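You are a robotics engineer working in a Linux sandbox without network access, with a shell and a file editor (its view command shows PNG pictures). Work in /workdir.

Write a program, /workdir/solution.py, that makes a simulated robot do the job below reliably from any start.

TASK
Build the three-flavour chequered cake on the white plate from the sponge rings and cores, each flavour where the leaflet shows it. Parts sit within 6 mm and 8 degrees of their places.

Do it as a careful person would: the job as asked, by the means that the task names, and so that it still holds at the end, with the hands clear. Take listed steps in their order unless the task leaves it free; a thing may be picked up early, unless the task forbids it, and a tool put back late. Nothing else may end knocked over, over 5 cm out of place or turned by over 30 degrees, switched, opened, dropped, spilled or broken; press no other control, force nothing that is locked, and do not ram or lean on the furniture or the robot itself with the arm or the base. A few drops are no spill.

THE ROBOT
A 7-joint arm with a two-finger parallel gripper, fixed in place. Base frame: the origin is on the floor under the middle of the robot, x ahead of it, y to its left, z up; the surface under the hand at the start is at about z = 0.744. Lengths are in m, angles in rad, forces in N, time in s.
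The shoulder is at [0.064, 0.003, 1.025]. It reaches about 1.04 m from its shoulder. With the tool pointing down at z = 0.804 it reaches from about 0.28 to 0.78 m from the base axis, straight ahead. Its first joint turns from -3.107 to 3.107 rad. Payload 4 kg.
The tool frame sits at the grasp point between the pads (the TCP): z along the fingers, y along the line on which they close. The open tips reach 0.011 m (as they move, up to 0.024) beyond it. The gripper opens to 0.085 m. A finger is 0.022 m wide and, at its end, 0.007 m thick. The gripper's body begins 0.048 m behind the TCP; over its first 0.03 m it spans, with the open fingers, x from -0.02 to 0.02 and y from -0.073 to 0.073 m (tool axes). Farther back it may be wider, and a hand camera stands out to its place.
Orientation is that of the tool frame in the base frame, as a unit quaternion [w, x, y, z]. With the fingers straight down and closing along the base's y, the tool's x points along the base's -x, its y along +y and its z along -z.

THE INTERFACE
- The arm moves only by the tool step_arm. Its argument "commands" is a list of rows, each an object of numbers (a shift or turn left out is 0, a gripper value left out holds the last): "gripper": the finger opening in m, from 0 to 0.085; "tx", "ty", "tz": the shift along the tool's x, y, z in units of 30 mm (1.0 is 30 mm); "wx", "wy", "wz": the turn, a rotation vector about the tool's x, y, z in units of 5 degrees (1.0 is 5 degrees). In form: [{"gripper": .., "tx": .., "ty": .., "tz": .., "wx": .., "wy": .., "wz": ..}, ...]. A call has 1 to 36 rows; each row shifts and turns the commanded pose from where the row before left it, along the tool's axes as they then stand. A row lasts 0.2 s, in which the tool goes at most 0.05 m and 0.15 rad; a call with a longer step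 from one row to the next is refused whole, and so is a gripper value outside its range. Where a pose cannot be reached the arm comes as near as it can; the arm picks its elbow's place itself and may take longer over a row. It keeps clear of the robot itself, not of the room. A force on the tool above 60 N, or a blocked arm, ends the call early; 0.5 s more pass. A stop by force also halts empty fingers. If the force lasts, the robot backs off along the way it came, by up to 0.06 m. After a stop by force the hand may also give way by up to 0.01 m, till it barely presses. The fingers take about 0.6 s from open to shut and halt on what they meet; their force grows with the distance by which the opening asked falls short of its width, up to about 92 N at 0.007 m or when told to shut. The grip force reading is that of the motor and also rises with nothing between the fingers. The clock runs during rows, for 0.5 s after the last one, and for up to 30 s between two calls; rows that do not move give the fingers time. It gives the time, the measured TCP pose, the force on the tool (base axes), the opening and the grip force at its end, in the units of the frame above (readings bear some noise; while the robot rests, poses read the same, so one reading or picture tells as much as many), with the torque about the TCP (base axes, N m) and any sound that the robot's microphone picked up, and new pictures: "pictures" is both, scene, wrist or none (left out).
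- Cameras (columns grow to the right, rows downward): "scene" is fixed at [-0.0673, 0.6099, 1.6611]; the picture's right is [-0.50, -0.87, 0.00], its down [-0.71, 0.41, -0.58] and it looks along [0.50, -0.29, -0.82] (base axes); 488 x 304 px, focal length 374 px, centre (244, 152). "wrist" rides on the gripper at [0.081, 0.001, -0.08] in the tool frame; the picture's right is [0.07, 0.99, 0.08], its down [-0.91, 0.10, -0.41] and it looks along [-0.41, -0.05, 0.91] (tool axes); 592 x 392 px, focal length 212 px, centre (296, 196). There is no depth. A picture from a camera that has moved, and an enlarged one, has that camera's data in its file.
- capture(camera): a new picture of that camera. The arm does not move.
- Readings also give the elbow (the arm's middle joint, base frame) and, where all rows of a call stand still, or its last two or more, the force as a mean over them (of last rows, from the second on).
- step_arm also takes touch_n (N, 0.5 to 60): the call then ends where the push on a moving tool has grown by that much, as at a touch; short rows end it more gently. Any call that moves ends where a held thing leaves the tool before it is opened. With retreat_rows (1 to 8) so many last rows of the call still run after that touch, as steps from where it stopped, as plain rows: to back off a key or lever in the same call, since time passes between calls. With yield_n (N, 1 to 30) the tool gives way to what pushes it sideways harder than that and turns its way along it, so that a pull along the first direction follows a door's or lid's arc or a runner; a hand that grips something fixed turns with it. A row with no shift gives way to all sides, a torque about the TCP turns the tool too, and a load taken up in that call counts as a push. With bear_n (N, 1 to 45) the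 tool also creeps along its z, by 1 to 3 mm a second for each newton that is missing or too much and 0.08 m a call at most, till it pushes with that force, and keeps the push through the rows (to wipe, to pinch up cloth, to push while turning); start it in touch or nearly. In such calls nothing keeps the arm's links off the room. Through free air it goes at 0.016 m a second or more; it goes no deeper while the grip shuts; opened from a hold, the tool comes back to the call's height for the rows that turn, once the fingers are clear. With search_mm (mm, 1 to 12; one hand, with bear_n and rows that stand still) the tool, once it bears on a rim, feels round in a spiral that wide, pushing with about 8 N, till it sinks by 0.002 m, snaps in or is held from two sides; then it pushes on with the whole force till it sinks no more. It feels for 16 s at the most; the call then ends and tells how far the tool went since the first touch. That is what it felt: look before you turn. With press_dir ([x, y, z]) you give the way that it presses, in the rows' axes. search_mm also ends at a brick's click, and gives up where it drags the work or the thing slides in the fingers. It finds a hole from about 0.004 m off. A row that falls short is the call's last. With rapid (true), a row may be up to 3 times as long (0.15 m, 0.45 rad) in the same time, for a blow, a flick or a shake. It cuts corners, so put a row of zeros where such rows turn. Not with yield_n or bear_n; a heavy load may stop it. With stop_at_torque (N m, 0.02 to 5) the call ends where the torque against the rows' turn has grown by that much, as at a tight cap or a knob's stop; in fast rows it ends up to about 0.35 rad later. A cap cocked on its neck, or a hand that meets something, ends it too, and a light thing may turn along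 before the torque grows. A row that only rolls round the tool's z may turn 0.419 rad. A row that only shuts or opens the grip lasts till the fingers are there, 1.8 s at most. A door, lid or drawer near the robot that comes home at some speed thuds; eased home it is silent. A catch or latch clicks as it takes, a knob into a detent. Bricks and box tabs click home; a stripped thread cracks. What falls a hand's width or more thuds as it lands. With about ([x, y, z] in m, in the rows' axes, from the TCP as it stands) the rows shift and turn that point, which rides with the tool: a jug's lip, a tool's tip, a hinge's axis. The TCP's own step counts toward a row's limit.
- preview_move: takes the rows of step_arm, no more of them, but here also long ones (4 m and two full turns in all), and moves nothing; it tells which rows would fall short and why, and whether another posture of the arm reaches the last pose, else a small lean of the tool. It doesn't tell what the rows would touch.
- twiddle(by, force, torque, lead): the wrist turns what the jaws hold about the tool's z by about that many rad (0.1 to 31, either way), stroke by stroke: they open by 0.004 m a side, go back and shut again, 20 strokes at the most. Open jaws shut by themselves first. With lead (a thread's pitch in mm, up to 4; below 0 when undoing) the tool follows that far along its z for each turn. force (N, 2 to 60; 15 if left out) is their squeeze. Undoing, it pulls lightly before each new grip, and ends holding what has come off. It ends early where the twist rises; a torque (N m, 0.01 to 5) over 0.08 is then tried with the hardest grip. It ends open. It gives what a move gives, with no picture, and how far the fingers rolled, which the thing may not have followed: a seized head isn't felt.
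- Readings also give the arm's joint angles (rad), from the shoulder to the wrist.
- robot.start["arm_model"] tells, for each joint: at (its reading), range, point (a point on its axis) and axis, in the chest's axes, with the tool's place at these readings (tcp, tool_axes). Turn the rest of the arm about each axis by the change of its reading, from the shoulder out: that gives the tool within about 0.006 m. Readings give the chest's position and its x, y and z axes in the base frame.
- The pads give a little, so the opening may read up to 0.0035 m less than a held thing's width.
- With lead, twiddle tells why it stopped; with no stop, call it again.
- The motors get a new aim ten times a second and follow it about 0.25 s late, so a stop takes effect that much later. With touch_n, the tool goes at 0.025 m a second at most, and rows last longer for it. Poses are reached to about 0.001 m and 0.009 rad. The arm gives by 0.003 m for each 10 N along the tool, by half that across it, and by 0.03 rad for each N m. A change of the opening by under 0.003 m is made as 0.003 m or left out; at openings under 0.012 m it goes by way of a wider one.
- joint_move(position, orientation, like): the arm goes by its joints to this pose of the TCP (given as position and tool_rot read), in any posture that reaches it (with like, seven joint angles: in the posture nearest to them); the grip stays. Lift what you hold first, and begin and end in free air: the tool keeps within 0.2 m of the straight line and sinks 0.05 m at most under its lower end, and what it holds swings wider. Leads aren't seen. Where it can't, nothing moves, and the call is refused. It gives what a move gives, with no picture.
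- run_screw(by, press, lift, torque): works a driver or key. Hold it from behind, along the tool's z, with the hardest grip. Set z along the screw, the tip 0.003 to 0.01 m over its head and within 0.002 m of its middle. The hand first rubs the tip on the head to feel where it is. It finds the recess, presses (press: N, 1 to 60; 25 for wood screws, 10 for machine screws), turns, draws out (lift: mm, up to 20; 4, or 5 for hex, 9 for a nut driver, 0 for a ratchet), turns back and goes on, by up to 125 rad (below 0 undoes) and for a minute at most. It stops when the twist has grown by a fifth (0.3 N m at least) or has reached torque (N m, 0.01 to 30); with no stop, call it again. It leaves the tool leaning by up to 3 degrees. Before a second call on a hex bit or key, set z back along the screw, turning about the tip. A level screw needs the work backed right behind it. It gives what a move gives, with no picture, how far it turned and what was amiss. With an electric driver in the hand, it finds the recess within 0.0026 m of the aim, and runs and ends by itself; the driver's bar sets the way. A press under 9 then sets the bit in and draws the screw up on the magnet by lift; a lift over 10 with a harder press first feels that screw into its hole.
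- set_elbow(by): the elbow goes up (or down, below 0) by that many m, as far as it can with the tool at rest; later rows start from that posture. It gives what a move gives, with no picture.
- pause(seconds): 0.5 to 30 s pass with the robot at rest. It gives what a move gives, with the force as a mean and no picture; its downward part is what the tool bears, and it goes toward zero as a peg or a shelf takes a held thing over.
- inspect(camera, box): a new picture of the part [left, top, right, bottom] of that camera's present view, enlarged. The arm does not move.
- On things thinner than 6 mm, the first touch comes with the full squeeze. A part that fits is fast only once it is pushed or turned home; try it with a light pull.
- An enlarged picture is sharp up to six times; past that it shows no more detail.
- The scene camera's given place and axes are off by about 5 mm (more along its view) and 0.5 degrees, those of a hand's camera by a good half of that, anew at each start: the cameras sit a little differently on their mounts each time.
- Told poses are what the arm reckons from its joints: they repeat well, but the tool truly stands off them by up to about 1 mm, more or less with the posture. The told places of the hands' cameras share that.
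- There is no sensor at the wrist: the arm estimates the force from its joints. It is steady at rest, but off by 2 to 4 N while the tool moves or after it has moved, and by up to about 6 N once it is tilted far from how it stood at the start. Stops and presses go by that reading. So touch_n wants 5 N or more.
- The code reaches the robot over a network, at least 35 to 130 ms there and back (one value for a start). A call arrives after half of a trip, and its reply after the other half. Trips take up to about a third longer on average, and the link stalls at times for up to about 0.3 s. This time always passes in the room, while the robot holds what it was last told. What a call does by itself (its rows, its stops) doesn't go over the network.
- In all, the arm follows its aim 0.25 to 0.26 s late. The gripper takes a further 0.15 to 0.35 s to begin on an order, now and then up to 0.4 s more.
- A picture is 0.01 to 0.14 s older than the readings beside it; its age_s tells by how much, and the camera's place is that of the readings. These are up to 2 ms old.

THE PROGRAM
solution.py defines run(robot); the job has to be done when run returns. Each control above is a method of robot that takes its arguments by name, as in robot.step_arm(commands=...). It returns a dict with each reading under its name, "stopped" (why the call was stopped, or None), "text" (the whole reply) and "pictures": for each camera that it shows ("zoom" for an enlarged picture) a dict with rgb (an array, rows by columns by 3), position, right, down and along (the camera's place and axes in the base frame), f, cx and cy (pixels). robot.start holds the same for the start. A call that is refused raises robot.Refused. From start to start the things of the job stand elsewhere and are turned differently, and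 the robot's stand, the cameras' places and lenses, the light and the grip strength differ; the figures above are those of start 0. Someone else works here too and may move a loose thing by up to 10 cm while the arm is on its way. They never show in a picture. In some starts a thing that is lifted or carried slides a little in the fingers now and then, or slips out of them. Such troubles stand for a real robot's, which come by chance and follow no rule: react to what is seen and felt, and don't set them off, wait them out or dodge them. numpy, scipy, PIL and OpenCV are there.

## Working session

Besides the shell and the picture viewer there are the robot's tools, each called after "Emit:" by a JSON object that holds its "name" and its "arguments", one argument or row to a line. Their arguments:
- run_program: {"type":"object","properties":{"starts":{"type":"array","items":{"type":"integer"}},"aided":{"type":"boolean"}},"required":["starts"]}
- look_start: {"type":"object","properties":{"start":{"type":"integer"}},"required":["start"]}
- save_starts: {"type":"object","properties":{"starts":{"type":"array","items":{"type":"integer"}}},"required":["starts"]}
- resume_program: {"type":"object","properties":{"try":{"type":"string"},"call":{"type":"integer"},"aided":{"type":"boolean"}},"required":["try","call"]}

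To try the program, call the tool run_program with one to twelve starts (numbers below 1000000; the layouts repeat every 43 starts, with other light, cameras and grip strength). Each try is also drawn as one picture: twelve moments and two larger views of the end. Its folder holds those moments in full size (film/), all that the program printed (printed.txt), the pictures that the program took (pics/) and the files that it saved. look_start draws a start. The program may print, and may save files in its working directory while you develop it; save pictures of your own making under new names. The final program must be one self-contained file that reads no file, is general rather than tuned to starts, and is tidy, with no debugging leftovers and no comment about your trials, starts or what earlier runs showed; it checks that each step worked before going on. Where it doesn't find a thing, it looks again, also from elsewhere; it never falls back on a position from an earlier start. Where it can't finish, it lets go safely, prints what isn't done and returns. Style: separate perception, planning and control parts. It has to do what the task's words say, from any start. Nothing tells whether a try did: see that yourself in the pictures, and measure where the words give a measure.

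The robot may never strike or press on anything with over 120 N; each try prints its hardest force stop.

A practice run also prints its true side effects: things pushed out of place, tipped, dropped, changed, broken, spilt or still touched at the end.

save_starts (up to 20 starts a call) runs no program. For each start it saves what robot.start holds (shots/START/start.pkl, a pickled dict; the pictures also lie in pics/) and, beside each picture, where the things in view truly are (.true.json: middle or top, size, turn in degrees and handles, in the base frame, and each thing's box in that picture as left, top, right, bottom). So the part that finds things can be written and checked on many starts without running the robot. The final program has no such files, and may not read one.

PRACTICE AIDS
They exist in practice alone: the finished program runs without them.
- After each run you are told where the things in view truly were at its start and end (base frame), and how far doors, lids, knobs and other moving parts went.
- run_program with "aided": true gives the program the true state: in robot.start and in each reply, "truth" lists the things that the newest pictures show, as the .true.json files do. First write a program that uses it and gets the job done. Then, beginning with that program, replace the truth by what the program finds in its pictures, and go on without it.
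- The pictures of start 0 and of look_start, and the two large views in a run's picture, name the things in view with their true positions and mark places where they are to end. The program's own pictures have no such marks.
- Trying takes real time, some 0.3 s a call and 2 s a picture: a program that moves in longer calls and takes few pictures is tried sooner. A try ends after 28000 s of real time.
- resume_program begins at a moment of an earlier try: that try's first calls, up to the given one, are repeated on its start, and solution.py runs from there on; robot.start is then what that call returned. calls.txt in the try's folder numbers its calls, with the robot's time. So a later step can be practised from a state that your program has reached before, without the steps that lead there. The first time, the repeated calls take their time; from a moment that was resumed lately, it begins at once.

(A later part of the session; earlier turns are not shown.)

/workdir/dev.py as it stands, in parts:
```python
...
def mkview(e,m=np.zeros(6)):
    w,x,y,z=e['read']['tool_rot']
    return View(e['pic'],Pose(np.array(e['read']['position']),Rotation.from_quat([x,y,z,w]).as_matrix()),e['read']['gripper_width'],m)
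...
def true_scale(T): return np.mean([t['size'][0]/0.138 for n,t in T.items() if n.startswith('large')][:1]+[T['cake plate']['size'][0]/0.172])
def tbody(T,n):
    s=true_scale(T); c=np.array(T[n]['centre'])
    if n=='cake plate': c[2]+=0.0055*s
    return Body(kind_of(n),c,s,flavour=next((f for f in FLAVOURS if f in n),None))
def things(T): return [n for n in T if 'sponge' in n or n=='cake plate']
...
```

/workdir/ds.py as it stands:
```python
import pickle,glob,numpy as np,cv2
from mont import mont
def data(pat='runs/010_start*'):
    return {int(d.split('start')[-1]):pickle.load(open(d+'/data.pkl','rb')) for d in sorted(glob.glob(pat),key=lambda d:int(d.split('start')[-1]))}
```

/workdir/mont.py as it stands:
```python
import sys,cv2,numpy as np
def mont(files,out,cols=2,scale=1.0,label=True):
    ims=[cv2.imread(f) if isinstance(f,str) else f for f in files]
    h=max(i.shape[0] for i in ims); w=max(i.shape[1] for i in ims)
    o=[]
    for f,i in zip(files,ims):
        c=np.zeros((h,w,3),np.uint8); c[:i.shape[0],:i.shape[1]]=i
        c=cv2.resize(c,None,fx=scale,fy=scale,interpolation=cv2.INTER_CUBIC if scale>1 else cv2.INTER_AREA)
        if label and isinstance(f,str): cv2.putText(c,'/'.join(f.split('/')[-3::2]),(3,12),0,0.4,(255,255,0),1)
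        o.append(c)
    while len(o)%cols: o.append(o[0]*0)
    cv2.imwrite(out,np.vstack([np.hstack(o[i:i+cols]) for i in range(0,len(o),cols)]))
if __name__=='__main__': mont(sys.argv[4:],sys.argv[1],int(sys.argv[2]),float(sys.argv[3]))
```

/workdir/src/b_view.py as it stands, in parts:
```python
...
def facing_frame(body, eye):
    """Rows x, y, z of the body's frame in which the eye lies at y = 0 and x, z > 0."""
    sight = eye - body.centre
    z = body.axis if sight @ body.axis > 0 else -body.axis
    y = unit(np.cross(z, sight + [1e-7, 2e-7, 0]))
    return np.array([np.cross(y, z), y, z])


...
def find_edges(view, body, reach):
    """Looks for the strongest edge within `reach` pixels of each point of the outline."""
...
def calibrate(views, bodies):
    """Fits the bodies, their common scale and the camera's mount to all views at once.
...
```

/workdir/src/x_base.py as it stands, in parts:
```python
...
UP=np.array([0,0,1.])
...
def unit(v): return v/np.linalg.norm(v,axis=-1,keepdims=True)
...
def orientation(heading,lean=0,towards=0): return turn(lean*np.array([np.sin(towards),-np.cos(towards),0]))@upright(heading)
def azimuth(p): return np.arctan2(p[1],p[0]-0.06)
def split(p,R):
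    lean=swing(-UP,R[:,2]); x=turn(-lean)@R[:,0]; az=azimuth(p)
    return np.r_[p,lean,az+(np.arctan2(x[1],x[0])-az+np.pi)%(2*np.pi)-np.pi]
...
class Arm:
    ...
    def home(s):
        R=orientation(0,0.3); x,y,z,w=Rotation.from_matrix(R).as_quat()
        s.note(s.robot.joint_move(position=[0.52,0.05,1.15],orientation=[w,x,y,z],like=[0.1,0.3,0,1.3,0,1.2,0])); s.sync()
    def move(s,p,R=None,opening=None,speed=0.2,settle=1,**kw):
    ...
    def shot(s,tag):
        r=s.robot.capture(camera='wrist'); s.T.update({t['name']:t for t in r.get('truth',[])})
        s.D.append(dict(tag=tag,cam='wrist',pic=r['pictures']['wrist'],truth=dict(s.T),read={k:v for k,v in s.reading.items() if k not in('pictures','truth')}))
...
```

View /workdir/v/a.png

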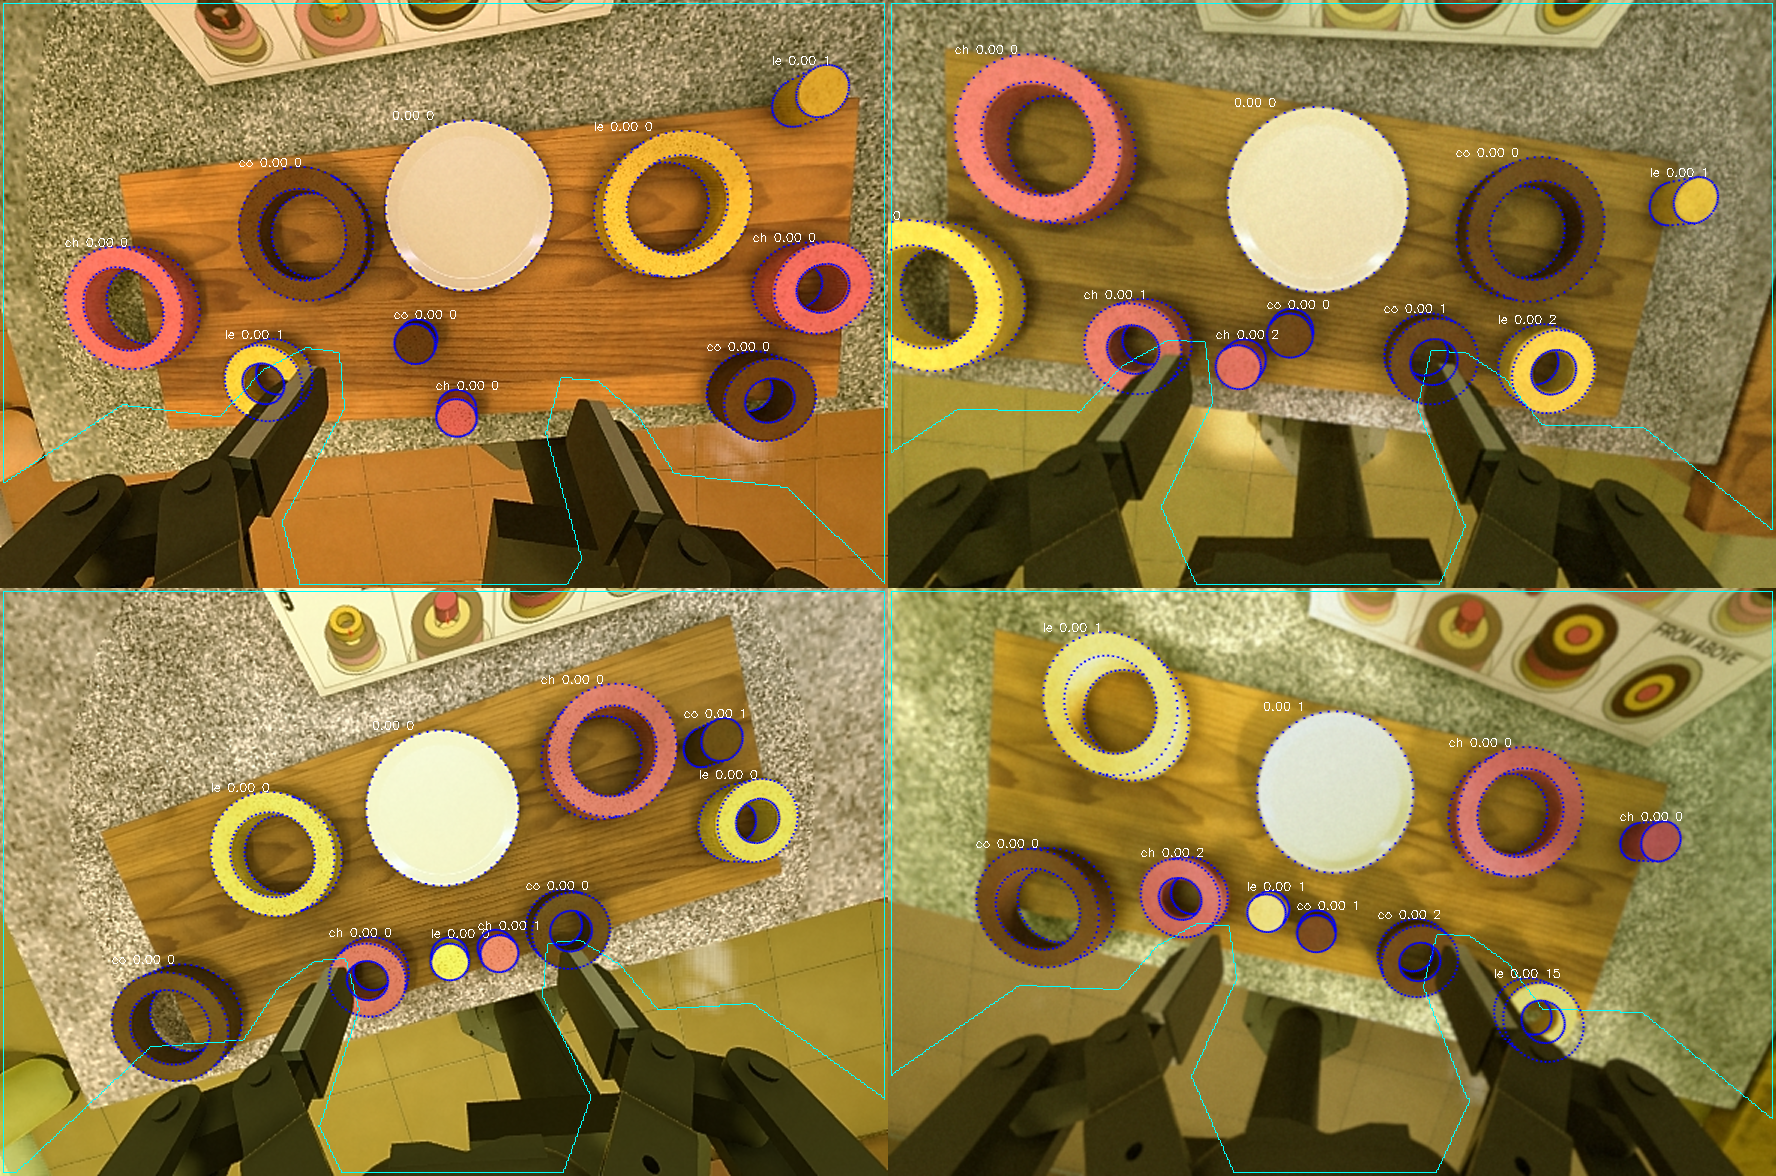

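```bash
cd /workdir && cat > t2.py <<'EOF'
from dev import *
import collections
R=collections.defaultdict(list)
for s,L in data('runs/010_start*').items():
    T=L[-1]['truth']
    E=[e for e in L if e['tag'].split()[0] in('over','survey','plate','look','near')]; V=[mkview(e) for e in E]
    N=[n for n in things(T) if T[n]['tilt']==0 and np.allclose(T[n]['centre'],E[0]['truth'].get(n,T[n])['centre'],atol=0.002)]
    B=[tbody(T,n) for n in N]; m=calibrate(V,B)
    d=np.array([b.centre-tbody(T,n).centre for b,n in zip(B,N)])*1e3; isp=np.array([b.kind=='plate' for b in B])
    print(s,'s %.4f %+.4f'%(true_scale(T),B[0].scale-true_scale(T)),(m[:3]*1e3).round(1),np.degrees(m[3:]).round(2),'d',d[~isp].mean(0).round(1),d[~isp].std(0).round(1))
    zm=np.mean([b.centre[2] for b in B if b.kind!='plate'])
    for b in B:
        R[b.kind,'dz'].append((b.centre[2]-zm)*1e3)
        for v in V:
            if np.linalg.norm(v.eye-b.centre)>0.25: continue
            ed=find_edges(v,b,3)
            if ed.support<0.5: continue
            fr=facing_frame(b,v.eye); Q=(ed.points-b.centre)@fr.T; out=(fr@(v.eye-b.centre))[0]; r=np.hypot(Q[:,0],Q[:,1])
            outer=r>(b.radius+b.hole)/2; top=Q[:,2]>0; sg=np.where(outer,1,-1); face=sg*(out*Q[:,0]/r-r)>0
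            rad=np.c_[Q[:,:2]/r[:,None],0*r]@fr
            mm=ed.offsets/np.linalg.norm(ed.slopes,axis=1)*np.sign((ed.slopes*rad).sum(1))*1e3
            ok=(ed.weights>0.3)&(np.abs(Q[:,2])>0.33*b.height if b.kind!='plate' else True)
            for i in np.nonzero(ok)[0]: R[b.kind,('out' if outer[i] else 'in')+(' top' if top[i] else ' bot')+(' facing' if face[i] else '')].append(mm[i])
for k in sorted(R): print(k,len(R[k]),'%.2f'%np.median(R[k]),np.percentile(R[k],[16,84]).round(2))
EOF
python3 t2.py
cat src/x_base.py > solution.py; cat >> solution.py <<'EOF'
def camera_pose(eye,heading,lean):
    R=orientation(heading,lean,heading); p=eye-R@[0.081,0,-0.08]
    for _ in range(3):
        d=p-0.3095*R[:,2]-[0.06,0,1.025]
        p=p-unit(d*[1,1,0])*max(0,np.linalg.norm(d)-0.70)
    return p,R
def run(robot):
    a=Arm(robot); a.home(); a.shot('home')
    a.move(*camera_pose(np.array([0.56,0.05,1.30]),0,0.2)); a.shot('over')
    pl=a.c('cake plate')
    for dy in (0.24,0,-0.24):
        a.move(*camera_pose(pl+[-0.07,dy,0.40],0,0.14)); a.shot('survey')
    for sg in (-1,1):
        for lean in (0,0.8)[::-sg]:
            hd=azimuth(pl)+sg*1.45; d=np.array([np.cos(hd),np.sin(hd),0]); t=lean-0.15
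            a.move(*camera_pose(pl+[-0.04,0,0]+0.24*(UP*np.cos(t)-d*np.sin(t)),hd,lean),settle=2); a.shot('plate')
    a.move(pl+[-0.06,0,0.27],orientation(0,1.1),settle=2); a.shot('leaf')
    r=robot.inspect(camera='wrist',box=[116,20,476,258]); a.D.append(dict(a.D[-1],tag='leafzoom',pic=r['pictures']['zoom']))
    for n in sorted([n for n in a.T if 'sponge' in n and (a.T[n]['tilt']>1 or a.c(n)[2]<pl[2]-0.002 or n=='cocoa sponge core')],key=lambda n:a.c(n)[1]):
        for dh in (-0.6,0.6):
            c=a.c(n); hd=azimuth(c)+dh
            a.move(*camera_pose(c+UP*0.2+0.05*np.array([np.cos(hd),np.sin(hd),0]),hd,0.1),settle=2); a.shot('look '+n)
    pickle.dump(a.D,open('data.pkl','wb'))
    print(' '*2000)
EOF
```

```text
0 s 0.9710 -0.0019 [-1.7 -0.3  5.9] [-0.02  0.24 -0.32] d [-0.   0.  -0.2] [0.3 0.2 0.1]
1 s 1.0711 -0.0035 [ 2.7 -0.2 -1.1] [0.08 0.11 0.02] d [-0.1 -0.1 -0.2] [0.3 0.4 0.3]
3 s 0.9644 -0.0005 [-0.1 -1.   3.3] [ 0.18 -0.23  0.14] d [-0.2  0.2 -0.1] [0.3 0.4 0.2]
5 s 1.0551 -0.0029 [-3.8  0.9  1. ] [-0.02  0.15 -0.17] d [-0.1  0.7  0.6] [0.3 0.3 0.2]
7 s 1.0131 -0.0042 [-2.1 -1.1 -0.3] [ 0.02 -0.37 -0.17] d [ 0.2  0.1 -0.4] [0.3 0.3 0.1]
11 s 1.0261 -0.0027 [ 1.2  5.3 -0.9] [ 0.07 -0.01  0.02] d [ 0.4 -0.9  0.9] [0.5 0.2 0.2]
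12 s 0.9869 -0.0029 [-0.2 -1.1  0.1] [ 0.11  0.05 -0.05] d [-0.5 -0.4 -0.7] [0.3 0.4 0.3]
14 s 1.0131 +0.0000 [-1.9  0.  -3.1] [ 0.06 -0.1   0.09] d [ 0.4  0.1 -0.7] [0.4 0.3 0.2]
16 s 1.0421 -0.0035 [0.5 0.1 4.4] [-0.15 -0.01 -0.41] d [ 0.7 -0.5  0.2] [0.4 0.5 0.1]
17 s 1.0000 -0.0010 [0.3 1.1 0.1] [-0.12 -0.04  0.02] d [-0.6 -0.3  0. ] [0.3 0.3 0.3]
22 s 0.9935 -0.0000 [ 3.2  0.3 -6.3] [-0.    0.28 -0.17] d [-0.  -0.3 -1.8] [0.4 0.3 0.2]
27 s 0.9224 -0.0002 [-0.6  0.1 -4.5] [-0.14  0.04  0.06] d [ 0.8  0.2 -0.4] [0.4 0.3 0.1]
('core', 'dz') 31 -0.08 [-0.34  0.08]
('core', 'out bot facing') 3348 -0.15 [-0.43  0.08]
('core', 'out top') 4551 -0.03 [-0.23  0.13]
('core', 'out top facing') 3251 0.40 [-0.07  0.8 ]
('large ring', 'dz') 33 0.01 [-0.14  0.27]
('large ring', 'in bot facing') 3232 -0.52 [-0.87 -0.03]
('large ring', 'in top') 1786 -0.63 [-0.95  0.  ]
('large ring', 'in top facing') 3018 -1.23 [-1.51  0.36]
('large ring', 'out bot facing') 1101 0.01 [-0.23  0.25]
('large ring', 'out top') 3845 0.09 [-0.1   0.28]
('large ring', 'out top facing') 1034 0.69 [0.28 1.01]
('plate', 'dz') 12 1.01 [0.86 1.29]
('plate', 'out bot facing') 423 0.16 [0.01 0.33]
('plate', 'out top') 1945 0.10 [-0.05  0.28]
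('small ring', 'dz') 31 0.12 [-0.12  0.43]
('small ring', 'in bot facing') 2678 -0.49 [-0.86  0.13]
('small ring', 'in top') 2807 -0.48 [-0.88 -0.03]
('small ring', 'in top facing') 3077 -1.29 [-1.61  0.47]
('small ring', 'out bot facing') 2193 0.02 [-0.45  0.3 ]
('small ring', 'out top') 3734 0.03 [-0.19  0.26]
('small ring', 'out top facing') 2144 0.76 [-0.4  1.2]
```

Emit:
{"name": "run_program", "arguments": {
  "starts": [2,4,6,8,13,15,23,46,50,54,57,70],
  "aided": true
}}

```text
start 2: the program ran to its end; ended at 48 s after 26 calls; force stops 0; side effects: none; picture: runs/013_start2/film.png
truly, at the start (base frame, m): cake plate middle [0.741, 0.164, 0.768], turned -82.0 degrees; large cocoa sponge ring middle [0.761, -0.036, 0.773], turned 45.0 degrees; small lemon sponge ring middle [0.574, 0.08, 0.773], turned 17.0 degrees; cherry sponge core middle [0.61, -0.126, 0.773], turned -76.0 degrees; large lemon sponge ring middle [0.715, 0.353, 0.773], turned 122.0 degrees; small cherry sponge ring middle [0.531, 0.32, 0.773], turned -104.0 degrees; cocoa sponge core middle [0.555, 0.218, 0.773], turned 112.0 degrees; large cherry sponge ring middle [0.553, 0.494, 0.773], turned 107.0 degrees; small cocoa sponge ring middle [0.701, -0.188, 0.773], turned 134.0 degrees; lemon sponge core middle [0.814, -0.174, 0.773], turned 127.0 degrees
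truly, at the end (base frame, m): cake plate middle [0.741, 0.164, 0.768], turned -82.0 degrees; large cocoa sponge ring middle [0.761, -0.036, 0.773], turned 45.0 degrees; small lemon sponge ring middle [0.574, 0.08, 0.773], turned 17.0 degrees; cherry sponge core middle [0.61, -0.126, 0.773], turned -76.0 degrees; large lemon sponge ring middle [0.697, 0.422, 0.773], turned 122.0 degrees; small cherry sponge ring middle [0.531, 0.32, 0.773], turned -104.0 degrees; cocoa sponge core middle [0.555, 0.218, 0.773], turned 112.0 degrees; large cherry sponge ring middle [0.553, 0.494, 0.773], turned 107.0 degrees; small cocoa sponge ring middle [0.701, -0.188, 0.773], turned 134.0 degrees; lemon sponge core middle [0.814, -0.174, 0.773], turned 127.0 degrees; olive work board middle [0.681, 0.153, 0.752], turned -86.0 degrees
 -0.1 -0.6] rot [-0.24  0.17  0.18] [-1.3, 2.7, 1.0] 0.0852 0.0 32.1 []
move [0.7062 0.1192 0.9253] err [-0.6  0.   0.1] rot [-0.25  0.07 -0.03] [1.1, -0.1, -0.8] 0.0852 0.2 34.8 []
move [0.681 0.164 1.038] err [0.3 0.2 0. ] rot [ 0.02 -0.1  -0.26] [0.4, -2.4, 0.6] 0.0852 0.0 40.6 []
move [0.5328 0.2222 0.8853] err [0.2 0.  0.1] rot [ 0.06 -0.09  0.08] [0.7, 1.0, 1.7] 0.0852 0.2 44.1 []
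move [0.5431 0.1988 0.8853] err [ 0.1 -0.6 -0.2] rot [-0.15 -0.04  0.03] [0.4, 0.1, -0.4] 0.0852 0.1 47.7 []

start 4: the program ran to its end; ended at 56 s after 30 calls; force stops 0; side effects: none; picture: runs/013_start4/film.png
truly, at the start (base frame, m): cake plate middle [0.559, -0.12, 0.754], turned -97.0 degrees; large lemon sponge ring middle [0.541, 0.221, 0.759], turned 23.0 degrees; small cherry sponge ring middle [0.426, 0.039, 0.759], turned -162.0 degrees; cocoa sponge core middle [0.458, -0.054, 0.759], turned -96.0 degrees; large cherry sponge ring middle [0.576, -0.279, 0.759], turned 132.0 degrees; small cocoa sponge ring middle [0.417, -0.438, 0.759], turned -155.0 degrees; lemon sponge core middle [0.594, -0.515, 0.742], turned 164.0 degrees; large cocoa sponge ring middle [0.635, 0.067, 0.759], turned -87.0 degrees; small lemon sponge ring middle [0.392, -0.224, 0.759], turned -113.0 degrees; cherry sponge core middle [0.421, -0.139, 0.759], turned -88.0 degrees; olive work board middle [0.535, -0.106, 0.739], turned -104.0 degrees; cake leaflet middle [0.836, -0.204, 0.863], turned -103.0 degrees
truly, at the end (base frame, m): cake plate middle [0.559, -0.12, 0.754], turned -97.0 degrees; large lemon sponge ring middle [0.541, 0.221, 0.759], turned 23.0 degrees; small cherry sponge ring middle [0.426, 0.039, 0.759], turned -162.0 degrees; cocoa sponge core middle [0.458, -0.054, 0.759], turned -96.0 degrees; large cherry sponge ring middle [0.576, -0.279, 0.759], turned 132.0 degrees; small cocoa sponge ring middle [0.417, -0.438, 0.759], turned -155.0 degrees; lemon sponge core middle [0.594, -0.515, 0.742], turned 164.0 degrees; large cocoa sponge ring middle [0.635, 0.067, 0.759], turned -87.0 degrees; small lemon sponge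 ring middle [0.392, -0.224, 0.759], turned -113.0 degrees; cherry sponge core middle [0.421, -0.139, 0.759], turned -88.0 degrees; olive work board middle [0.535, -0.106, 0.739], turned -104.0 degrees; cake leaflet middle [0.836, -0.204, 0.863], turned -103.0 degrees
06 0.06] [0.4, -1.5, -1.5] 0.0852 0.1 39.5 []
move [ 0.5805 -0.4849  0.8543] err [ 0.2  0.1 -0.2] rot [ 0.01 -0.11 -0.29] [-0.2, -0.4, -0.7] 0.0852 0.0 44.7 []
move [ 0.5635 -0.5026  0.8543] err [ 0.6  0.7 -0.2] rot [ 0.01 -0.09  0.07] [0.4, -0.2, 0.1] 0.0852 0.0 48.2 []
move [ 0.4412 -0.0388  0.8713] err [-0.1  0.2 -1. ] rot [-0.35  0.06 -0.1 ] [-0.1, -1.0, -0.7] 0.0852 0.1 52.0 []
move [ 0.4378 -0.0641  0.8713] err [ 0.7  0.4 -0.8] rot [ 0.24 -0.26 -0.07] [0.0, -0.4, -0.6] 0.0852 0.1 55.5 []

start 6: the program ran to its end; ended at 54 s after 30 calls; force stops 0; side effects: none; picture: runs/013_start6/film.png
truly, at the start (base frame, m): cake plate middle [0.606, 0.108, 0.769], turned -76.0 degrees; large lemon sponge ring middle [0.653, -0.09, 0.774], turned 70.0 degrees; small cherry sponge ring middle [0.477, -0.016, 0.774], turned -56.0 degrees; cocoa sponge core middle [0.407, 0.118, 0.764], turned 106.0 degrees; large cherry sponge ring middle [0.535, 0.506, 0.77], turned -69.0 degrees; small cocoa sponge ring middle [0.546, -0.244, 0.774], turned 82.0 degrees; lemon sponge core middle [0.63, -0.24, 0.774], turned -127.0 degrees; large cocoa sponge ring middle [0.651, 0.302, 0.774], turned -115.0 degrees; small lemon sponge ring middle [0.435, 0.343, 0.774], turned 31.0 degrees; cherry sponge core middle [0.434, 0.198, 0.774], turned -151.0 degrees; olive work board middle [0.579, 0.114, 0.753], turned -88.0 degrees
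truly, at the end (base frame, m): cake plate middle [0.606, 0.108, 0.769], turned -76.0 degrees; large lemon sponge ring middle [0.653, -0.09, 0.774], turned 70.0 degrees; small cherry sponge ring middle [0.477, -0.016, 0.774], turned -56.0 degrees; cocoa sponge core middle [0.407, 0.118, 0.764], turned 106.0 degrees; large cherry sponge ring middle [0.535, 0.506, 0.77], turned -69.0 degrees; small cocoa sponge ring middle [0.546, -0.244, 0.774], turned 82.0 degrees; lemon sponge core middle [0.63, -0.24, 0.774], turned -127.0 degrees; large cocoa sponge ring middle [0.651, 0.302, 0.774], turned -115.0 degrees; small lemon sponge ring middle [0.435, 0.343, 0.774], turned 31.0 degrees; cherry sponge core middle [0.434, 0.198, 0.774], turned -151.0 degrees; olive work board middle [0.579, 0.114, 0.753], turned -88.0 degrees
] rot [ 0.16 -0.19 -0.04] [-1.1, 1.5, -2.6] 0.0852 0.0 40.6 []
move [0.3852 0.1241 0.8763] err [-0.   0.5 -0. ] rot [-0.12  0.19  0.06] [-0.3, -1.5, 0.5] 0.0852 0.0 44.1 []
move [0.3934 0.0999 0.8763] err [0.6 0.2 0.4] rot [-0.21  0.06 -0.03] [-0.3, -2.0, -1.3] 0.0852 0.2 47.5 []
move [0.5129 0.5011 0.8823] err [-0.6 -0.8 -0.3] rot [ 0.07  0.04 -0.21] [-1.7, -2.9, -0.6] 0.0852 0.0 50.9 []
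move [0.5315 0.4837 0.8823] err [ 0.5 -0.1  0.2] rot [0.19 0.03 0.13] [-1.7, -0.8, 0.7] 0.0852 0.1 54.3 []

start 8: the program ran to its end; ended at 54 s after 30 calls; force stops 0; side effects: none; picture: runs/013_start8/film.png
truly, at the start (base frame, m): cake plate middle [0.731, -0.064, 0.759], turned -85.0 degrees; large cocoa sponge ring middle [0.704, -0.231, 0.765], turned -16.0 degrees; small cherry sponge ring middle [0.526, -0.18, 0.765], turned 133.0 degrees; lemon sponge core middle [0.76, -0.412, 0.765], turned 110.0 degrees; large cherry sponge ring middle [0.601, 0.312, 0.763], turned 37.0 degrees; small lemon sponge ring middle [0.532, -0.333, 0.765], turned -37.0 degrees; cocoa sponge core middle [0.54, -0.042, 0.765], turned 60.0 degrees; large lemon sponge ring middle [0.771, 0.123, 0.765], turned -100.0 degrees; small cocoa sponge ring middle [0.595, 0.108, 0.765], turned -119.0 degrees; cherry sponge core middle [0.558, 0.015, 0.765], turned -26.0 degrees; olive work board middle [0.674, -0.048, 0.744], turned -100.0 degrees
truly, at the end (base frame, m): cake plate middle [0.731, -0.064, 0.759], turned -85.0 degrees; large cocoa sponge ring middle [0.704, -0.231, 0.765], turned -16.0 degrees; small cherry sponge ring middle [0.526, -0.18, 0.765], turned 133.0 degrees; lemon sponge core middle [0.76, -0.412, 0.765], turned 110.0 degrees; large cherry sponge ring middle [0.601, 0.312, 0.763], turned 37.0 degrees; small lemon sponge ring middle [0.532, -0.333, 0.765], turned -37.0 degrees; cocoa sponge core middle [0.54, -0.042, 0.765], turned 60.0 degrees; large lemon sponge ring middle [0.771, 0.123, 0.765], turned -100.0 degrees; small cocoa sponge ring middle [0.595, 0.108, 0.765], turned -119.0 degrees; cherry sponge core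 middle [0.558, 0.015, 0.765], turned -26.0 degrees; olive work board middle [0.674, -0.048, 0.744], turned -100.0 degrees
rot [ 0.12 -0.1  -0.2 ] [-1.9, -1.6, 0.6] 0.0853 0.0 39.1 []
move [ 0.5225 -0.0277  0.8773] err [-0.3 -0.2  0.2] rot [0.23 0.03 0.08] [1.4, 0.6, 0.7] 0.0853 0.0 43.3 []
move [ 0.5203 -0.0531  0.8773] err [ 0.6  0.2 -0. ] rot [-0.15 -0.2   0.16] [0.5, 0.6, 0.4] 0.0853 0.0 46.8 []
move [0.5785 0.3137 0.8753] err [-0.3 -0.   0.2] rot [-0.24 -0.1  -0.06] [-0.4, -1.8, -0.3] 0.0853 0.1 50.1 []
move [0.5912 0.2916 0.8753] err [-0.2 -0.1  0.3] rot [ 0.15  0.06 -0.03] [0.2, 0.7, 0.5] 0.0853 0.0 53.6 []

start 13: the program ran to its end; ended at 61 s after 34 calls; force stops 0; side effects: none; picture: runs/013_start13/film.png
truly, at the start (base frame, m): cake plate middle [0.675, 0.091, 0.763], turned -70.0 degrees; large lemon sponge ring middle [0.641, 0.297, 0.769], turned 66.0 degrees; small cherry sponge ring middle [0.528, 0.212, 0.769], turned -145.0 degrees; cocoa sponge core middle [0.695, -0.234, 0.769], turned 94.0 degrees; large cherry sponge ring middle [0.521, 0.465, 0.768], turned -112.0 degrees; small cocoa sponge ring middle [0.563, -0.185, 0.769], turned -118.0 degrees; lemon sponge core middle [0.533, 0.119, 0.769], turned 97.0 degrees; large cocoa sponge ring middle [0.681, -0.091, 0.769], turned 147.0 degrees; small lemon sponge ring middle [0.496, -0.085, 0.769], turned -66.0 degrees; cherry sponge core middle [0.448, 0.056, 0.76], turned 151.0 degrees
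truly, at the end (base frame, m): cake plate middle [0.675, 0.091, 0.763], turned -70.0 degrees; large lemon sponge ring middle [0.641, 0.297, 0.769], turned 66.0 degrees; small cherry sponge ring middle [0.528, 0.212, 0.769], turned -145.0 degrees; cocoa sponge core middle [0.695, -0.234, 0.769], turned 94.0 degrees; large cherry sponge ring middle [0.521, 0.465, 0.768], turned -112.0 degrees; small cocoa sponge ring middle [0.563, -0.185, 0.769], turned -118.0 degrees; lemon sponge core middle [0.533, 0.119, 0.769], turned 97.0 degrees; large cocoa sponge ring middle [0.681, -0.091, 0.769], turned 147.0 degrees; small lemon sponge ring middle [0.496, -0.085, 0.769], turned -66.0 degrees; cherry sponge core middle [0.448, 0.056, 0.76], turned 151.0 degrees; olive work board middle [0.611, 0.1, 0.747], turned -87.0 degrees
7] rot [-0.04  0.16 -0.  ] [0.4, -1.3, -2.2] 0.0852 0.1 47.9 []
move [0.4277 0.066  0.8723] err [0.3 0.4 1. ] rot [-0.03 -0.19  0.35] [0.9, 0.3, -1.4] 0.0852 0.1 51.1 []
move [0.4314 0.0407 0.8723] err [ 0.4  0.2 -0. ] rot [-0.15 -0.    0.09] [2.1, 0.4, -1.3] 0.0852 0.2 54.6 []
move [0.4988 0.4607 0.8803] err [-1.   0.4  0.9] rot [ 0.16 -0.07 -0.15] [-0.1, -0.2, -1.4] 0.0852 0.1 58.0 []
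move [0.5169 0.4428 0.8803] err [-0.1  0.1 -0.4] rot [-0.06 -0.11  0.03] [1.0, 0.0, -1.5] 0.0852 0.1 61.4 []

start 15: the program ran to its end; ended at 56 s after 30 calls; force stops 0; side effects: none; picture: runs/013_start15/film.png
truly, at the start (base frame, m): cake plate middle [0.615, 0.003, 0.754], turned -100.0 degrees; large cocoa sponge ring middle [0.533, 0.395, 0.76], turned 74.0 degrees; small lemon sponge ring middle [0.465, 0.164, 0.76], turned 107.0 degrees; cherry sponge core middle [0.424, 0.013, 0.76], turned 141.0 degrees; large lemon sponge ring middle [0.607, -0.211, 0.76], turned -29.0 degrees; small cherry sponge ring middle [0.388, -0.122, 0.76], turned -61.0 degrees; cocoa sponge core middle [0.428, 0.078, 0.76], turned -151.0 degrees; large cherry sponge ring middle [0.67, 0.212, 0.76], turned 98.0 degrees; small cocoa sponge ring middle [0.446, -0.321, 0.76], turned -58.0 degrees; lemon sponge core middle [0.664, -0.373, 0.75], turned 176.0 degrees
truly, at the end (base frame, m): cake plate middle [0.615, 0.003, 0.754], turned -100.0 degrees; large cocoa sponge ring middle [0.533, 0.395, 0.76], turned 74.0 degrees; small lemon sponge ring middle [0.465, 0.164, 0.76], turned 107.0 degrees; cherry sponge core middle [0.424, 0.013, 0.76], turned 141.0 degrees; large lemon sponge ring middle [0.607, -0.211, 0.76], turned -29.0 degrees; small cherry sponge ring middle [0.388, -0.122, 0.76], turned -61.0 degrees; cocoa sponge core middle [0.428, 0.078, 0.76], turned -151.0 degrees; large cherry sponge ring middle [0.67, 0.212, 0.76], turned 98.0 degrees; small cocoa sponge ring middle [0.446, -0.321, 0.76], turned -58.0 degrees; lemon sponge core middle [0.664, -0.373, 0.75], turned 176.0 degrees; olive work board middle [0.559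, 0.041, 0.739], turned -98.0 degrees; cake leaflet middle [0.85, -0.032, 0.863], turned -100.0 degrees
 rot [0. 0. 0.] [-3.7, 0.4, -2.8] 0.0852 0.0 40.1 []
move [ 0.6548 -0.3523  0.8623] err [0.5 0.2 0.7] rot [-0.16  0.12 -0.1 ] [-0.7, -0.1, -1.1] 0.0852 0.2 45.2 []
move [ 0.6414 -0.3741  0.8623] err [-0.2 -0.   0.4] rot [-0.03  0.    0.16] [0.7, -0.4, -0.7] 0.0852 0.1 48.7 []
move [0.4071 0.0866 0.8723] err [ 0.1 -0.4  0.3] rot [-0.34  0.18 -0.26] [-1.1, -0.9, -0.8] 0.0852 0.0 52.6 []
move [0.4124 0.0616 0.8723] err [-0.1 -0.3  0.4] rot [ 0.08 -0.08 -0.  ] [-0.8, -1.0, -0.4] 0.0852 0.1 56.0 []

start 23: the program ran to its end; ended at 55 s after 30 calls; force stops 0; side effects: none; picture: runs/013_start23/film.png
truly, at the start (base frame, m): cake plate middle [0.702, 0.027, 0.773], turned -112.0 degrees; large lemon sponge ring middle [0.716, -0.135, 0.778], turned 124.0 degrees; small cherry sponge ring middle [0.534, 0.171, 0.778], turned 57.0 degrees; cocoa sponge core middle [0.524, -0.126, 0.778], turned 75.0 degrees; large cherry sponge ring middle [0.731, 0.403, 0.778], turned -80.0 degrees; small cocoa sponge ring middle [0.595, -0.296, 0.778], turned 77.0 degrees; lemon sponge core middle [0.558, 0.014, 0.778], turned 34.0 degrees; large cocoa sponge ring middle [0.736, 0.24, 0.778], turned -97.0 degrees; small lemon sponge ring middle [0.483, -0.234, 0.776], turned -103.0 degrees; cherry sponge core middle [0.555, 0.089, 0.778], turned 39.0 degrees; olive work board middle [0.67, 0.043, 0.758], turned -96.0 degrees
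truly, at the end (base frame, m): cake plate middle [0.702, 0.027, 0.773], turned -112.0 degrees; large lemon sponge ring middle [0.716, -0.135, 0.778], turned 124.0 degrees; small cherry sponge ring middle [0.534, 0.171, 0.778], turned 57.0 degrees; cocoa sponge core middle [0.524, -0.126, 0.778], turned 75.0 degrees; large cherry sponge ring middle [0.731, 0.403, 0.778], turned -80.0 degrees; small cocoa sponge ring middle [0.595, -0.296, 0.778], turned 77.0 degrees; lemon sponge core middle [0.558, 0.014, 0.778], turned 34.0 degrees; large cocoa sponge ring middle [0.736, 0.24, 0.778], turned -97.0 degrees; small lemon sponge ring middle [0.483, -0.234, 0.776], turned -103.0 degrees; cherry sponge core middle [0.555, 0.089, 0.778], turned 39.0 degrees; olive work board middle [0.67, 0.043, 0.758], turned -96.0 degrees
[ 0.18  0.16 -0.29] [-0.5, -0.3, -1.1] 0.085 0.1 39.8 []
move [ 0.4729 -0.2138  0.8883] err [-0.5  0.3  0.5] rot [-0.05  0.09  0.13] [-0.5, 2.1, 0.6] 0.085 0.1 44.6 []
move [ 0.4605 -0.2361  0.8883] err [-0.6  0.   0.4] rot [-0.16 -0.    0.14] [-1.4, 1.1, -0.1] 0.085 0.0 48.0 []
move [ 0.5093 -0.1088  0.8903] err [-0.7  0.1  0.3] rot [0.02 0.07 0.02] [-1.9, 0.4, 0.2] 0.085 0.0 51.1 []
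move [ 0.5026 -0.1334  0.8903] err [-0.2  0.2  0.3] rot [-0.12 -0.17 -0.18] [-1.5, 1.2, 0.9] 0.085 0.1 54.5 []

start 46: the program ran to its end; ended at 54 s after 30 calls; force stops 0; side effects: none; picture: runs/013_start46/film.png
truly, at the start (base frame, m): cake plate middle [0.615, -0.075, 0.76], turned -111.0 degrees; large cherry sponge ring middle [0.54, 0.286, 0.765], turned 45.0 degrees; small lemon sponge ring middle [0.345, -0.357, 0.765], turned 27.0 degrees; cocoa sponge core middle [0.489, 0.028, 0.765], turned 9.0 degrees; large lemon sponge ring middle [0.688, 0.097, 0.765], turned -61.0 degrees; small cocoa sponge ring middle [0.525, 0.144, 0.765], turned -149.0 degrees; cherry sponge core middle [0.356, -0.163, 0.757], turned -122.0 degrees; large cocoa sponge ring middle [0.571, -0.246, 0.765], turned -134.0 degrees; small cherry sponge ring middle [0.456, -0.2, 0.765], turned 81.0 degrees; lemon sponge core middle [0.492, -0.381, 0.765], turned -170.0 degrees; olive work board middle [0.56, -0.042, 0.744], turned -107.0 degrees
truly, at the end (base frame, m): cake plate middle [0.615, -0.075, 0.76], turned -111.0 degrees; large cherry sponge ring middle [0.54, 0.286, 0.765], turned 45.0 degrees; small lemon sponge ring middle [0.345, -0.357, 0.765], turned 27.0 degrees; cocoa sponge core middle [0.489, 0.028, 0.765], turned 9.0 degrees; large lemon sponge ring middle [0.688, 0.097, 0.765], turned -61.0 degrees; small cocoa sponge ring middle [0.525, 0.144, 0.765], turned -149.0 degrees; cherry sponge core middle [0.356, -0.163, 0.757], turned -122.0 degrees; large cocoa sponge ring middle [0.571, -0.246, 0.765], turned -134.0 degrees; small cherry sponge ring middle [0.456, -0.2, 0.765], turned 81.0 degrees; lemon sponge core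 middle [0.492, -0.381, 0.765], turned -170.0 degrees; olive work board middle [0.56, -0.042, 0.744], turned -107.0 degrees
32 -0.1  -0.08] [2.0, -0.1, 1.3] 0.0851 0.0 39.5 []
move [ 0.3458 -0.1428  0.8693] err [ 0.1  0.4 -0.5] rot [-0.01 -0.07 -0.07] [-0.2, -0.3, -2.5] 0.0851 0.0 44.2 []
move [ 0.3335 -0.1652  0.8693] err [ 0.8  0.4 -0.3] rot [-0.17 -0.11  0.25] [-1.0, -0.7, -0.4] 0.0851 0.0 47.7 []
move [0.4695 0.0395 0.8773] err [-0.  -0.1  0.1] rot [0.05 0.08 0.02] [-1.4, -1.0, -0.5] 0.0851 0.0 50.3 []
move [0.4712 0.014  0.8773] err [-0.  -0.7  0.2] rot [ 0.07 -0.    0.27] [-1.5, -0.5, -1.5] 0.0851 0.0 53.8 []

start 50: the program ran to its end; ended at 64 s after 34 calls; force stops 0; side effects: none; picture: runs/013_start50/film.png
truly, at the start (base frame, m): cake plate middle [0.681, 0.077, 0.771], turned -98.0 degrees; large lemon sponge ring middle [0.697, 0.395, 0.776], turned 81.0 degrees; small cocoa sponge ring middle [0.588, 0.225, 0.776], turned 8.0 degrees; cherry sponge core middle [0.479, 0.022, 0.769], turned 48.0 degrees; large cocoa sponge ring middle [0.661, -0.123, 0.776], turned 170.0 degrees; small cherry sponge ring middle [0.501, -0.26, 0.776], turned -48.0 degrees; lemon sponge core middle [0.68, -0.338, 0.759], turned -73.0 degrees; large cherry sponge ring middle [0.74, 0.246, 0.776], turned -148.0 degrees; small lemon sponge ring middle [0.512, -0.102, 0.776], turned 138.0 degrees; cocoa sponge core middle [0.531, 0.139, 0.776], turned -67.0 degrees; olive work board middle [0.644, 0.058, 0.755], turned -98.0 degrees
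truly, at the end (base frame, m): cake plate middle [0.681, 0.077, 0.771], turned -98.0 degrees; large lemon sponge ring middle [0.697, 0.395, 0.776], turned 81.0 degrees; small cocoa sponge ring middle [0.588, 0.225, 0.776], turned 8.0 degrees; cherry sponge core middle [0.479, 0.022, 0.769], turned 48.0 degrees; large cocoa sponge ring middle [0.661, -0.123, 0.776], turned 170.0 degrees; small cherry sponge ring middle [0.501, -0.26, 0.776], turned -48.0 degrees; lemon sponge core middle [0.68, -0.338, 0.759], turned -73.0 degrees; large cherry sponge ring middle [0.74, 0.246, 0.776], turned -148.0 degrees; small lemon sponge ring middle [0.512, -0.102, 0.776], turned 138.0 degrees; cocoa sponge core middle [0.531, 0.139, 0.776], turned -67.0 degrees; olive work board middle [0.644, 0.058, 0.755], turned -98.0 degrees
0. ] rot [-0.16 -0.11 -0.08] [0.3, -0.7, 0.0] 0.0853 0.0 49.9 []
move [0.4597 0.0338 0.8813] err [-0.7 -0.4  0.4] rot [ 0.16 -0.06 -0.01] [1.1, 0.7, 0.7] 0.0853 0.1 53.4 []
move [0.461  0.0083 0.8813] err [-0.2  0.   0.7] rot [ 0.14 -0.   -0.35] [0.8, 0.0, -0.3] 0.0853 0.1 56.9 []
move [0.5095 0.146  0.8883] err [ 0.1 -0.3  0.4] rot [-0.25  0.11  0.15] [0.2, 0.4, -0.3] 0.0853 0.2 60.0 []
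move [0.5167 0.1215 0.8883] err [ 0.2 -0.6 -0.3] rot [-0.08  0.32 -0.06] [1.3, 0.3, 0.5] 0.0853 0.1 63.5 []

start 54: the program ran to its end; ended at 62 s after 34 calls; force stops 0; side effects: none; picture: runs/013_start54/film.png
truly, at the start (base frame, m): cake plate middle [0.708, -0.19, 0.766], turned -112.0 degrees; large cherry sponge ring middle [0.666, 0.197, 0.771], turned -57.0 degrees; small lemon sponge ring middle [0.484, -0.334, 0.77], turned -77.0 degrees; cocoa sponge core middle [0.548, -0.083, 0.771], turned -113.0 degrees; large lemon sponge ring middle [0.687, -0.361, 0.771], turned -79.0 degrees; small cocoa sponge ring middle [0.561, -0.538, 0.768], turned 93.0 degrees; cherry sponge core middle [0.529, -0.196, 0.771], turned 130.0 degrees; large cocoa sponge ring middle [0.783, 0.008, 0.771], turned 128.0 degrees; small cherry sponge ring middle [0.609, 0.021, 0.771], turned 86.0 degrees; lemon sponge core middle [0.682, -0.509, 0.771], turned 76.0 degrees; olive work board middle [0.675, -0.174, 0.75], turned -102.0 degrees
truly, at the end (base frame, m): cake plate middle [0.708, -0.19, 0.766], turned -112.0 degrees; large cherry sponge ring middle [0.666, 0.197, 0.771], turned -57.0 degrees; small lemon sponge ring middle [0.484, -0.334, 0.77], turned -77.0 degrees; cocoa sponge core middle [0.548, -0.083, 0.771], turned -113.0 degrees; large lemon sponge ring middle [0.687, -0.361, 0.771], turned -79.0 degrees; small cocoa sponge ring middle [0.561, -0.538, 0.768], turned 93.0 degrees; cherry sponge core middle [0.529, -0.196, 0.771], turned 130.0 degrees; large cocoa sponge ring middle [0.783, 0.008, 0.771], turned 128.0 degrees; small cherry sponge ring middle [0.609, 0.021, 0.771], turned 86.0 degrees; lemon sponge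 core middle [0.682, -0.509, 0.771], turned 76.0 degrees; olive work board middle [0.675, -0.174, 0.75], turned -102.0 degrees
4 -0.02] [-1.4, -0.2, 0.2] 0.0851 0.0 48.5 []
move [ 0.4772 -0.3124  0.8823] err [-0.4 -0.2  0.6] rot [ 0.14 -0.13 -0.19] [-1.1, 0.4, -0.7] 0.0851 0.0 51.7 []
move [ 0.4614 -0.3325  0.8823] err [-0.1 -0.2  0.1] rot [-0.15  0.13  0.04] [-1.6, -0.6, -0.9] 0.0851 0.1 55.2 []
move [ 0.5317 -0.0673  0.8833] err [-0.3 -0.1 -0.6] rot [-0.02 -0.28 -0.04] [-0.8, 0.5, -2.0] 0.0851 0.1 58.0 []
move [ 0.5275 -0.0925  0.8833] err [-0.5 -0.8 -0.4] rot [-0.11 -0.36 -0.13] [-0.8, 0.4, -0.3] 0.0851 0.0 61.5 []

start 57: the program ran to its end; ended at 58 s after 30 calls; force stops 0; side effects: none; picture: runs/013_start57/film.png
truly, at the start (base frame, m): cake plate middle [0.685, 0.132, 0.77], turned -84.0 degrees; large lemon sponge ring middle [0.708, -0.083, 0.776], turned 165.0 degrees; small cherry sponge ring middle [0.517, 0.253, 0.776], turned -41.0 degrees; cocoa sponge core middle [0.542, -0.072, 0.776], turned -82.0 degrees; large cherry sponge ring middle [0.601, 0.492, 0.776], turned 142.0 degrees; small cocoa sponge ring middle [0.814, -0.226, 0.771], turned 99.0 degrees; lemon sponge core middle [0.553, 0.173, 0.776], turned 117.0 degrees; large cocoa sponge ring middle [0.706, 0.324, 0.776], turned -91.0 degrees; small lemon sponge ring middle [0.504, -0.166, 0.776], turned 71.0 degrees; cherry sponge core middle [0.709, -0.21, 0.776], turned 154.0 degrees
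truly, at the end (base frame, m): cake plate middle [0.685, 0.132, 0.77], turned -84.0 degrees; large lemon sponge ring middle [0.708, -0.083, 0.776], turned 165.0 degrees; small cherry sponge ring middle [0.517, 0.253, 0.776], turned -41.0 degrees; cocoa sponge core middle [0.542, -0.072, 0.776], turned -82.0 degrees; large cherry sponge ring middle [0.601, 0.492, 0.776], turned 142.0 degrees; small cocoa sponge ring middle [0.814, -0.226, 0.771], turned 99.0 degrees; lemon sponge core middle [0.553, 0.173, 0.776], turned 117.0 degrees; large cocoa sponge ring middle [0.651, 0.323, 0.776], turned -91.0 degrees; small lemon sponge ring middle [0.504, -0.166, 0.776], turned 71.0 degrees; cherry sponge core middle [0.709, -0.21, 0.776], turned 154.0 degrees; olive work board middle [0.651, 0.119, 0.754], turned -90.0 degrees
0.26 -0.1  -0.02] [0.0, 0.9, 2.6] 0.0853 0.0 41.9 []
move [ 0.7382 -0.1926  0.8833] err [-0.6  0.3 -0.4] rot [-0.09 -0.09 -0.3 ] [0.2, 0.1, 1.0] 0.0853 0.0 47.3 []
move [ 0.7323 -0.2121  0.8833] err [-0.  -0.2 -0.3] rot [ 0.06 -0.15  0.07] [-0.4, 0.7, 2.5] 0.0853 0.1 50.9 []
move [ 0.5254 -0.0566  0.8883] err [-0.1 -0.3 -0.1] rot [-0.2   0.02 -0.13] [0.1, 0.4, 0.6] 0.0853 0.0 54.1 []
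move [ 0.5217 -0.0819  0.8883] err [-0.4 -0.2  0.2] rot [-0.04  0.03  0.2 ] [-0.1, 0.1, 0.1] 0.0853 0.0 57.7 []

start 70: the program ran to its end; ended at 56 s after 30 calls; force stops 0; side effects: none; picture: runs/013_start70/film.png
truly, at the start (base frame, m): cake plate middle [0.66, 0.054, 0.763], turned -103.0 degrees; large cocoa sponge ring middle [0.572, 0.418, 0.768], turned -135.0 degrees; small cherry sponge ring middle [0.612, -0.292, 0.768], turned -52.0 degrees; lemon sponge core middle [0.794, -0.279, 0.76], turned 19.0 degrees; large cherry sponge ring middle [0.69, -0.147, 0.768], turned 99.0 degrees; small lemon sponge ring middle [0.5, -0.127, 0.768], turned -12.0 degrees; cocoa sponge core middle [0.49, 0.003, 0.768], turned 130.0 degrees; large lemon sponge ring middle [0.67, 0.268, 0.768], turned 96.0 degrees; small cocoa sponge ring middle [0.525, 0.275, 0.768], turned 122.0 degrees; cherry sponge core middle [0.553, -0.22, 0.768], turned -38.0 degrees; olive work board middle [0.609, 0.064, 0.748], turned -87.0 degrees
truly, at the end (base frame, m): cake plate middle [0.66, 0.054, 0.763], turned -103.0 degrees; large cocoa sponge ring middle [0.572, 0.418, 0.768], turned -135.0 degrees; small cherry sponge ring middle [0.612, -0.292, 0.768], turned -52.0 degrees; lemon sponge core middle [0.794, -0.279, 0.76], turned 19.0 degrees; large cherry sponge ring middle [0.69, -0.147, 0.768], turned 99.0 degrees; small lemon sponge ring middle [0.5, -0.127, 0.768], turned -12.0 degrees; cocoa sponge core middle [0.49, 0.003, 0.768], turned 130.0 degrees; large lemon sponge ring middle [0.67, 0.268, 0.768], turned 96.0 degrees; small cocoa sponge ring middle [0.525, 0.275, 0.768], turned 122.0 degrees; cherry sponge core middle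 [0.553, -0.22, 0.768], turned -38.0 degrees; olive work board middle [0.609, 0.064, 0.748], turned -87.0 degrees
0.06 -0.1  -0.1 ] [-0.4, 0.0, 0.2] 0.0853 0.1 40.2 []
move [ 0.725  -0.2417  0.8723] err [-0.2 -0.2 -0.5] rot [ 0.14 -0.25  0.15] [-0.7, 1.4, -0.5] 0.0853 0.0 45.5 []
move [ 0.7177 -0.2611  0.8723] err [ 0.  -0.1 -0.1] rot [0.11 0.17 0.  ] [-1.8, 1.6, -0.5] 0.0853 0.1 48.9 []
move [0.4713 0.0156 0.8803] err [-0.6 -0.3 -0.6] rot [-0.03  0.4  -0.23] [1.9, 0.1, -0.8] 0.0853 0.0 52.1 []
move [ 0.4714 -0.0099  0.8803] err [ 0.1 -0.5 -0.4] rot [ 0.06 -0.19  0.2 ] [-0.1, 3.1, -0.3] 0.0853 0.1 55.5 []
```

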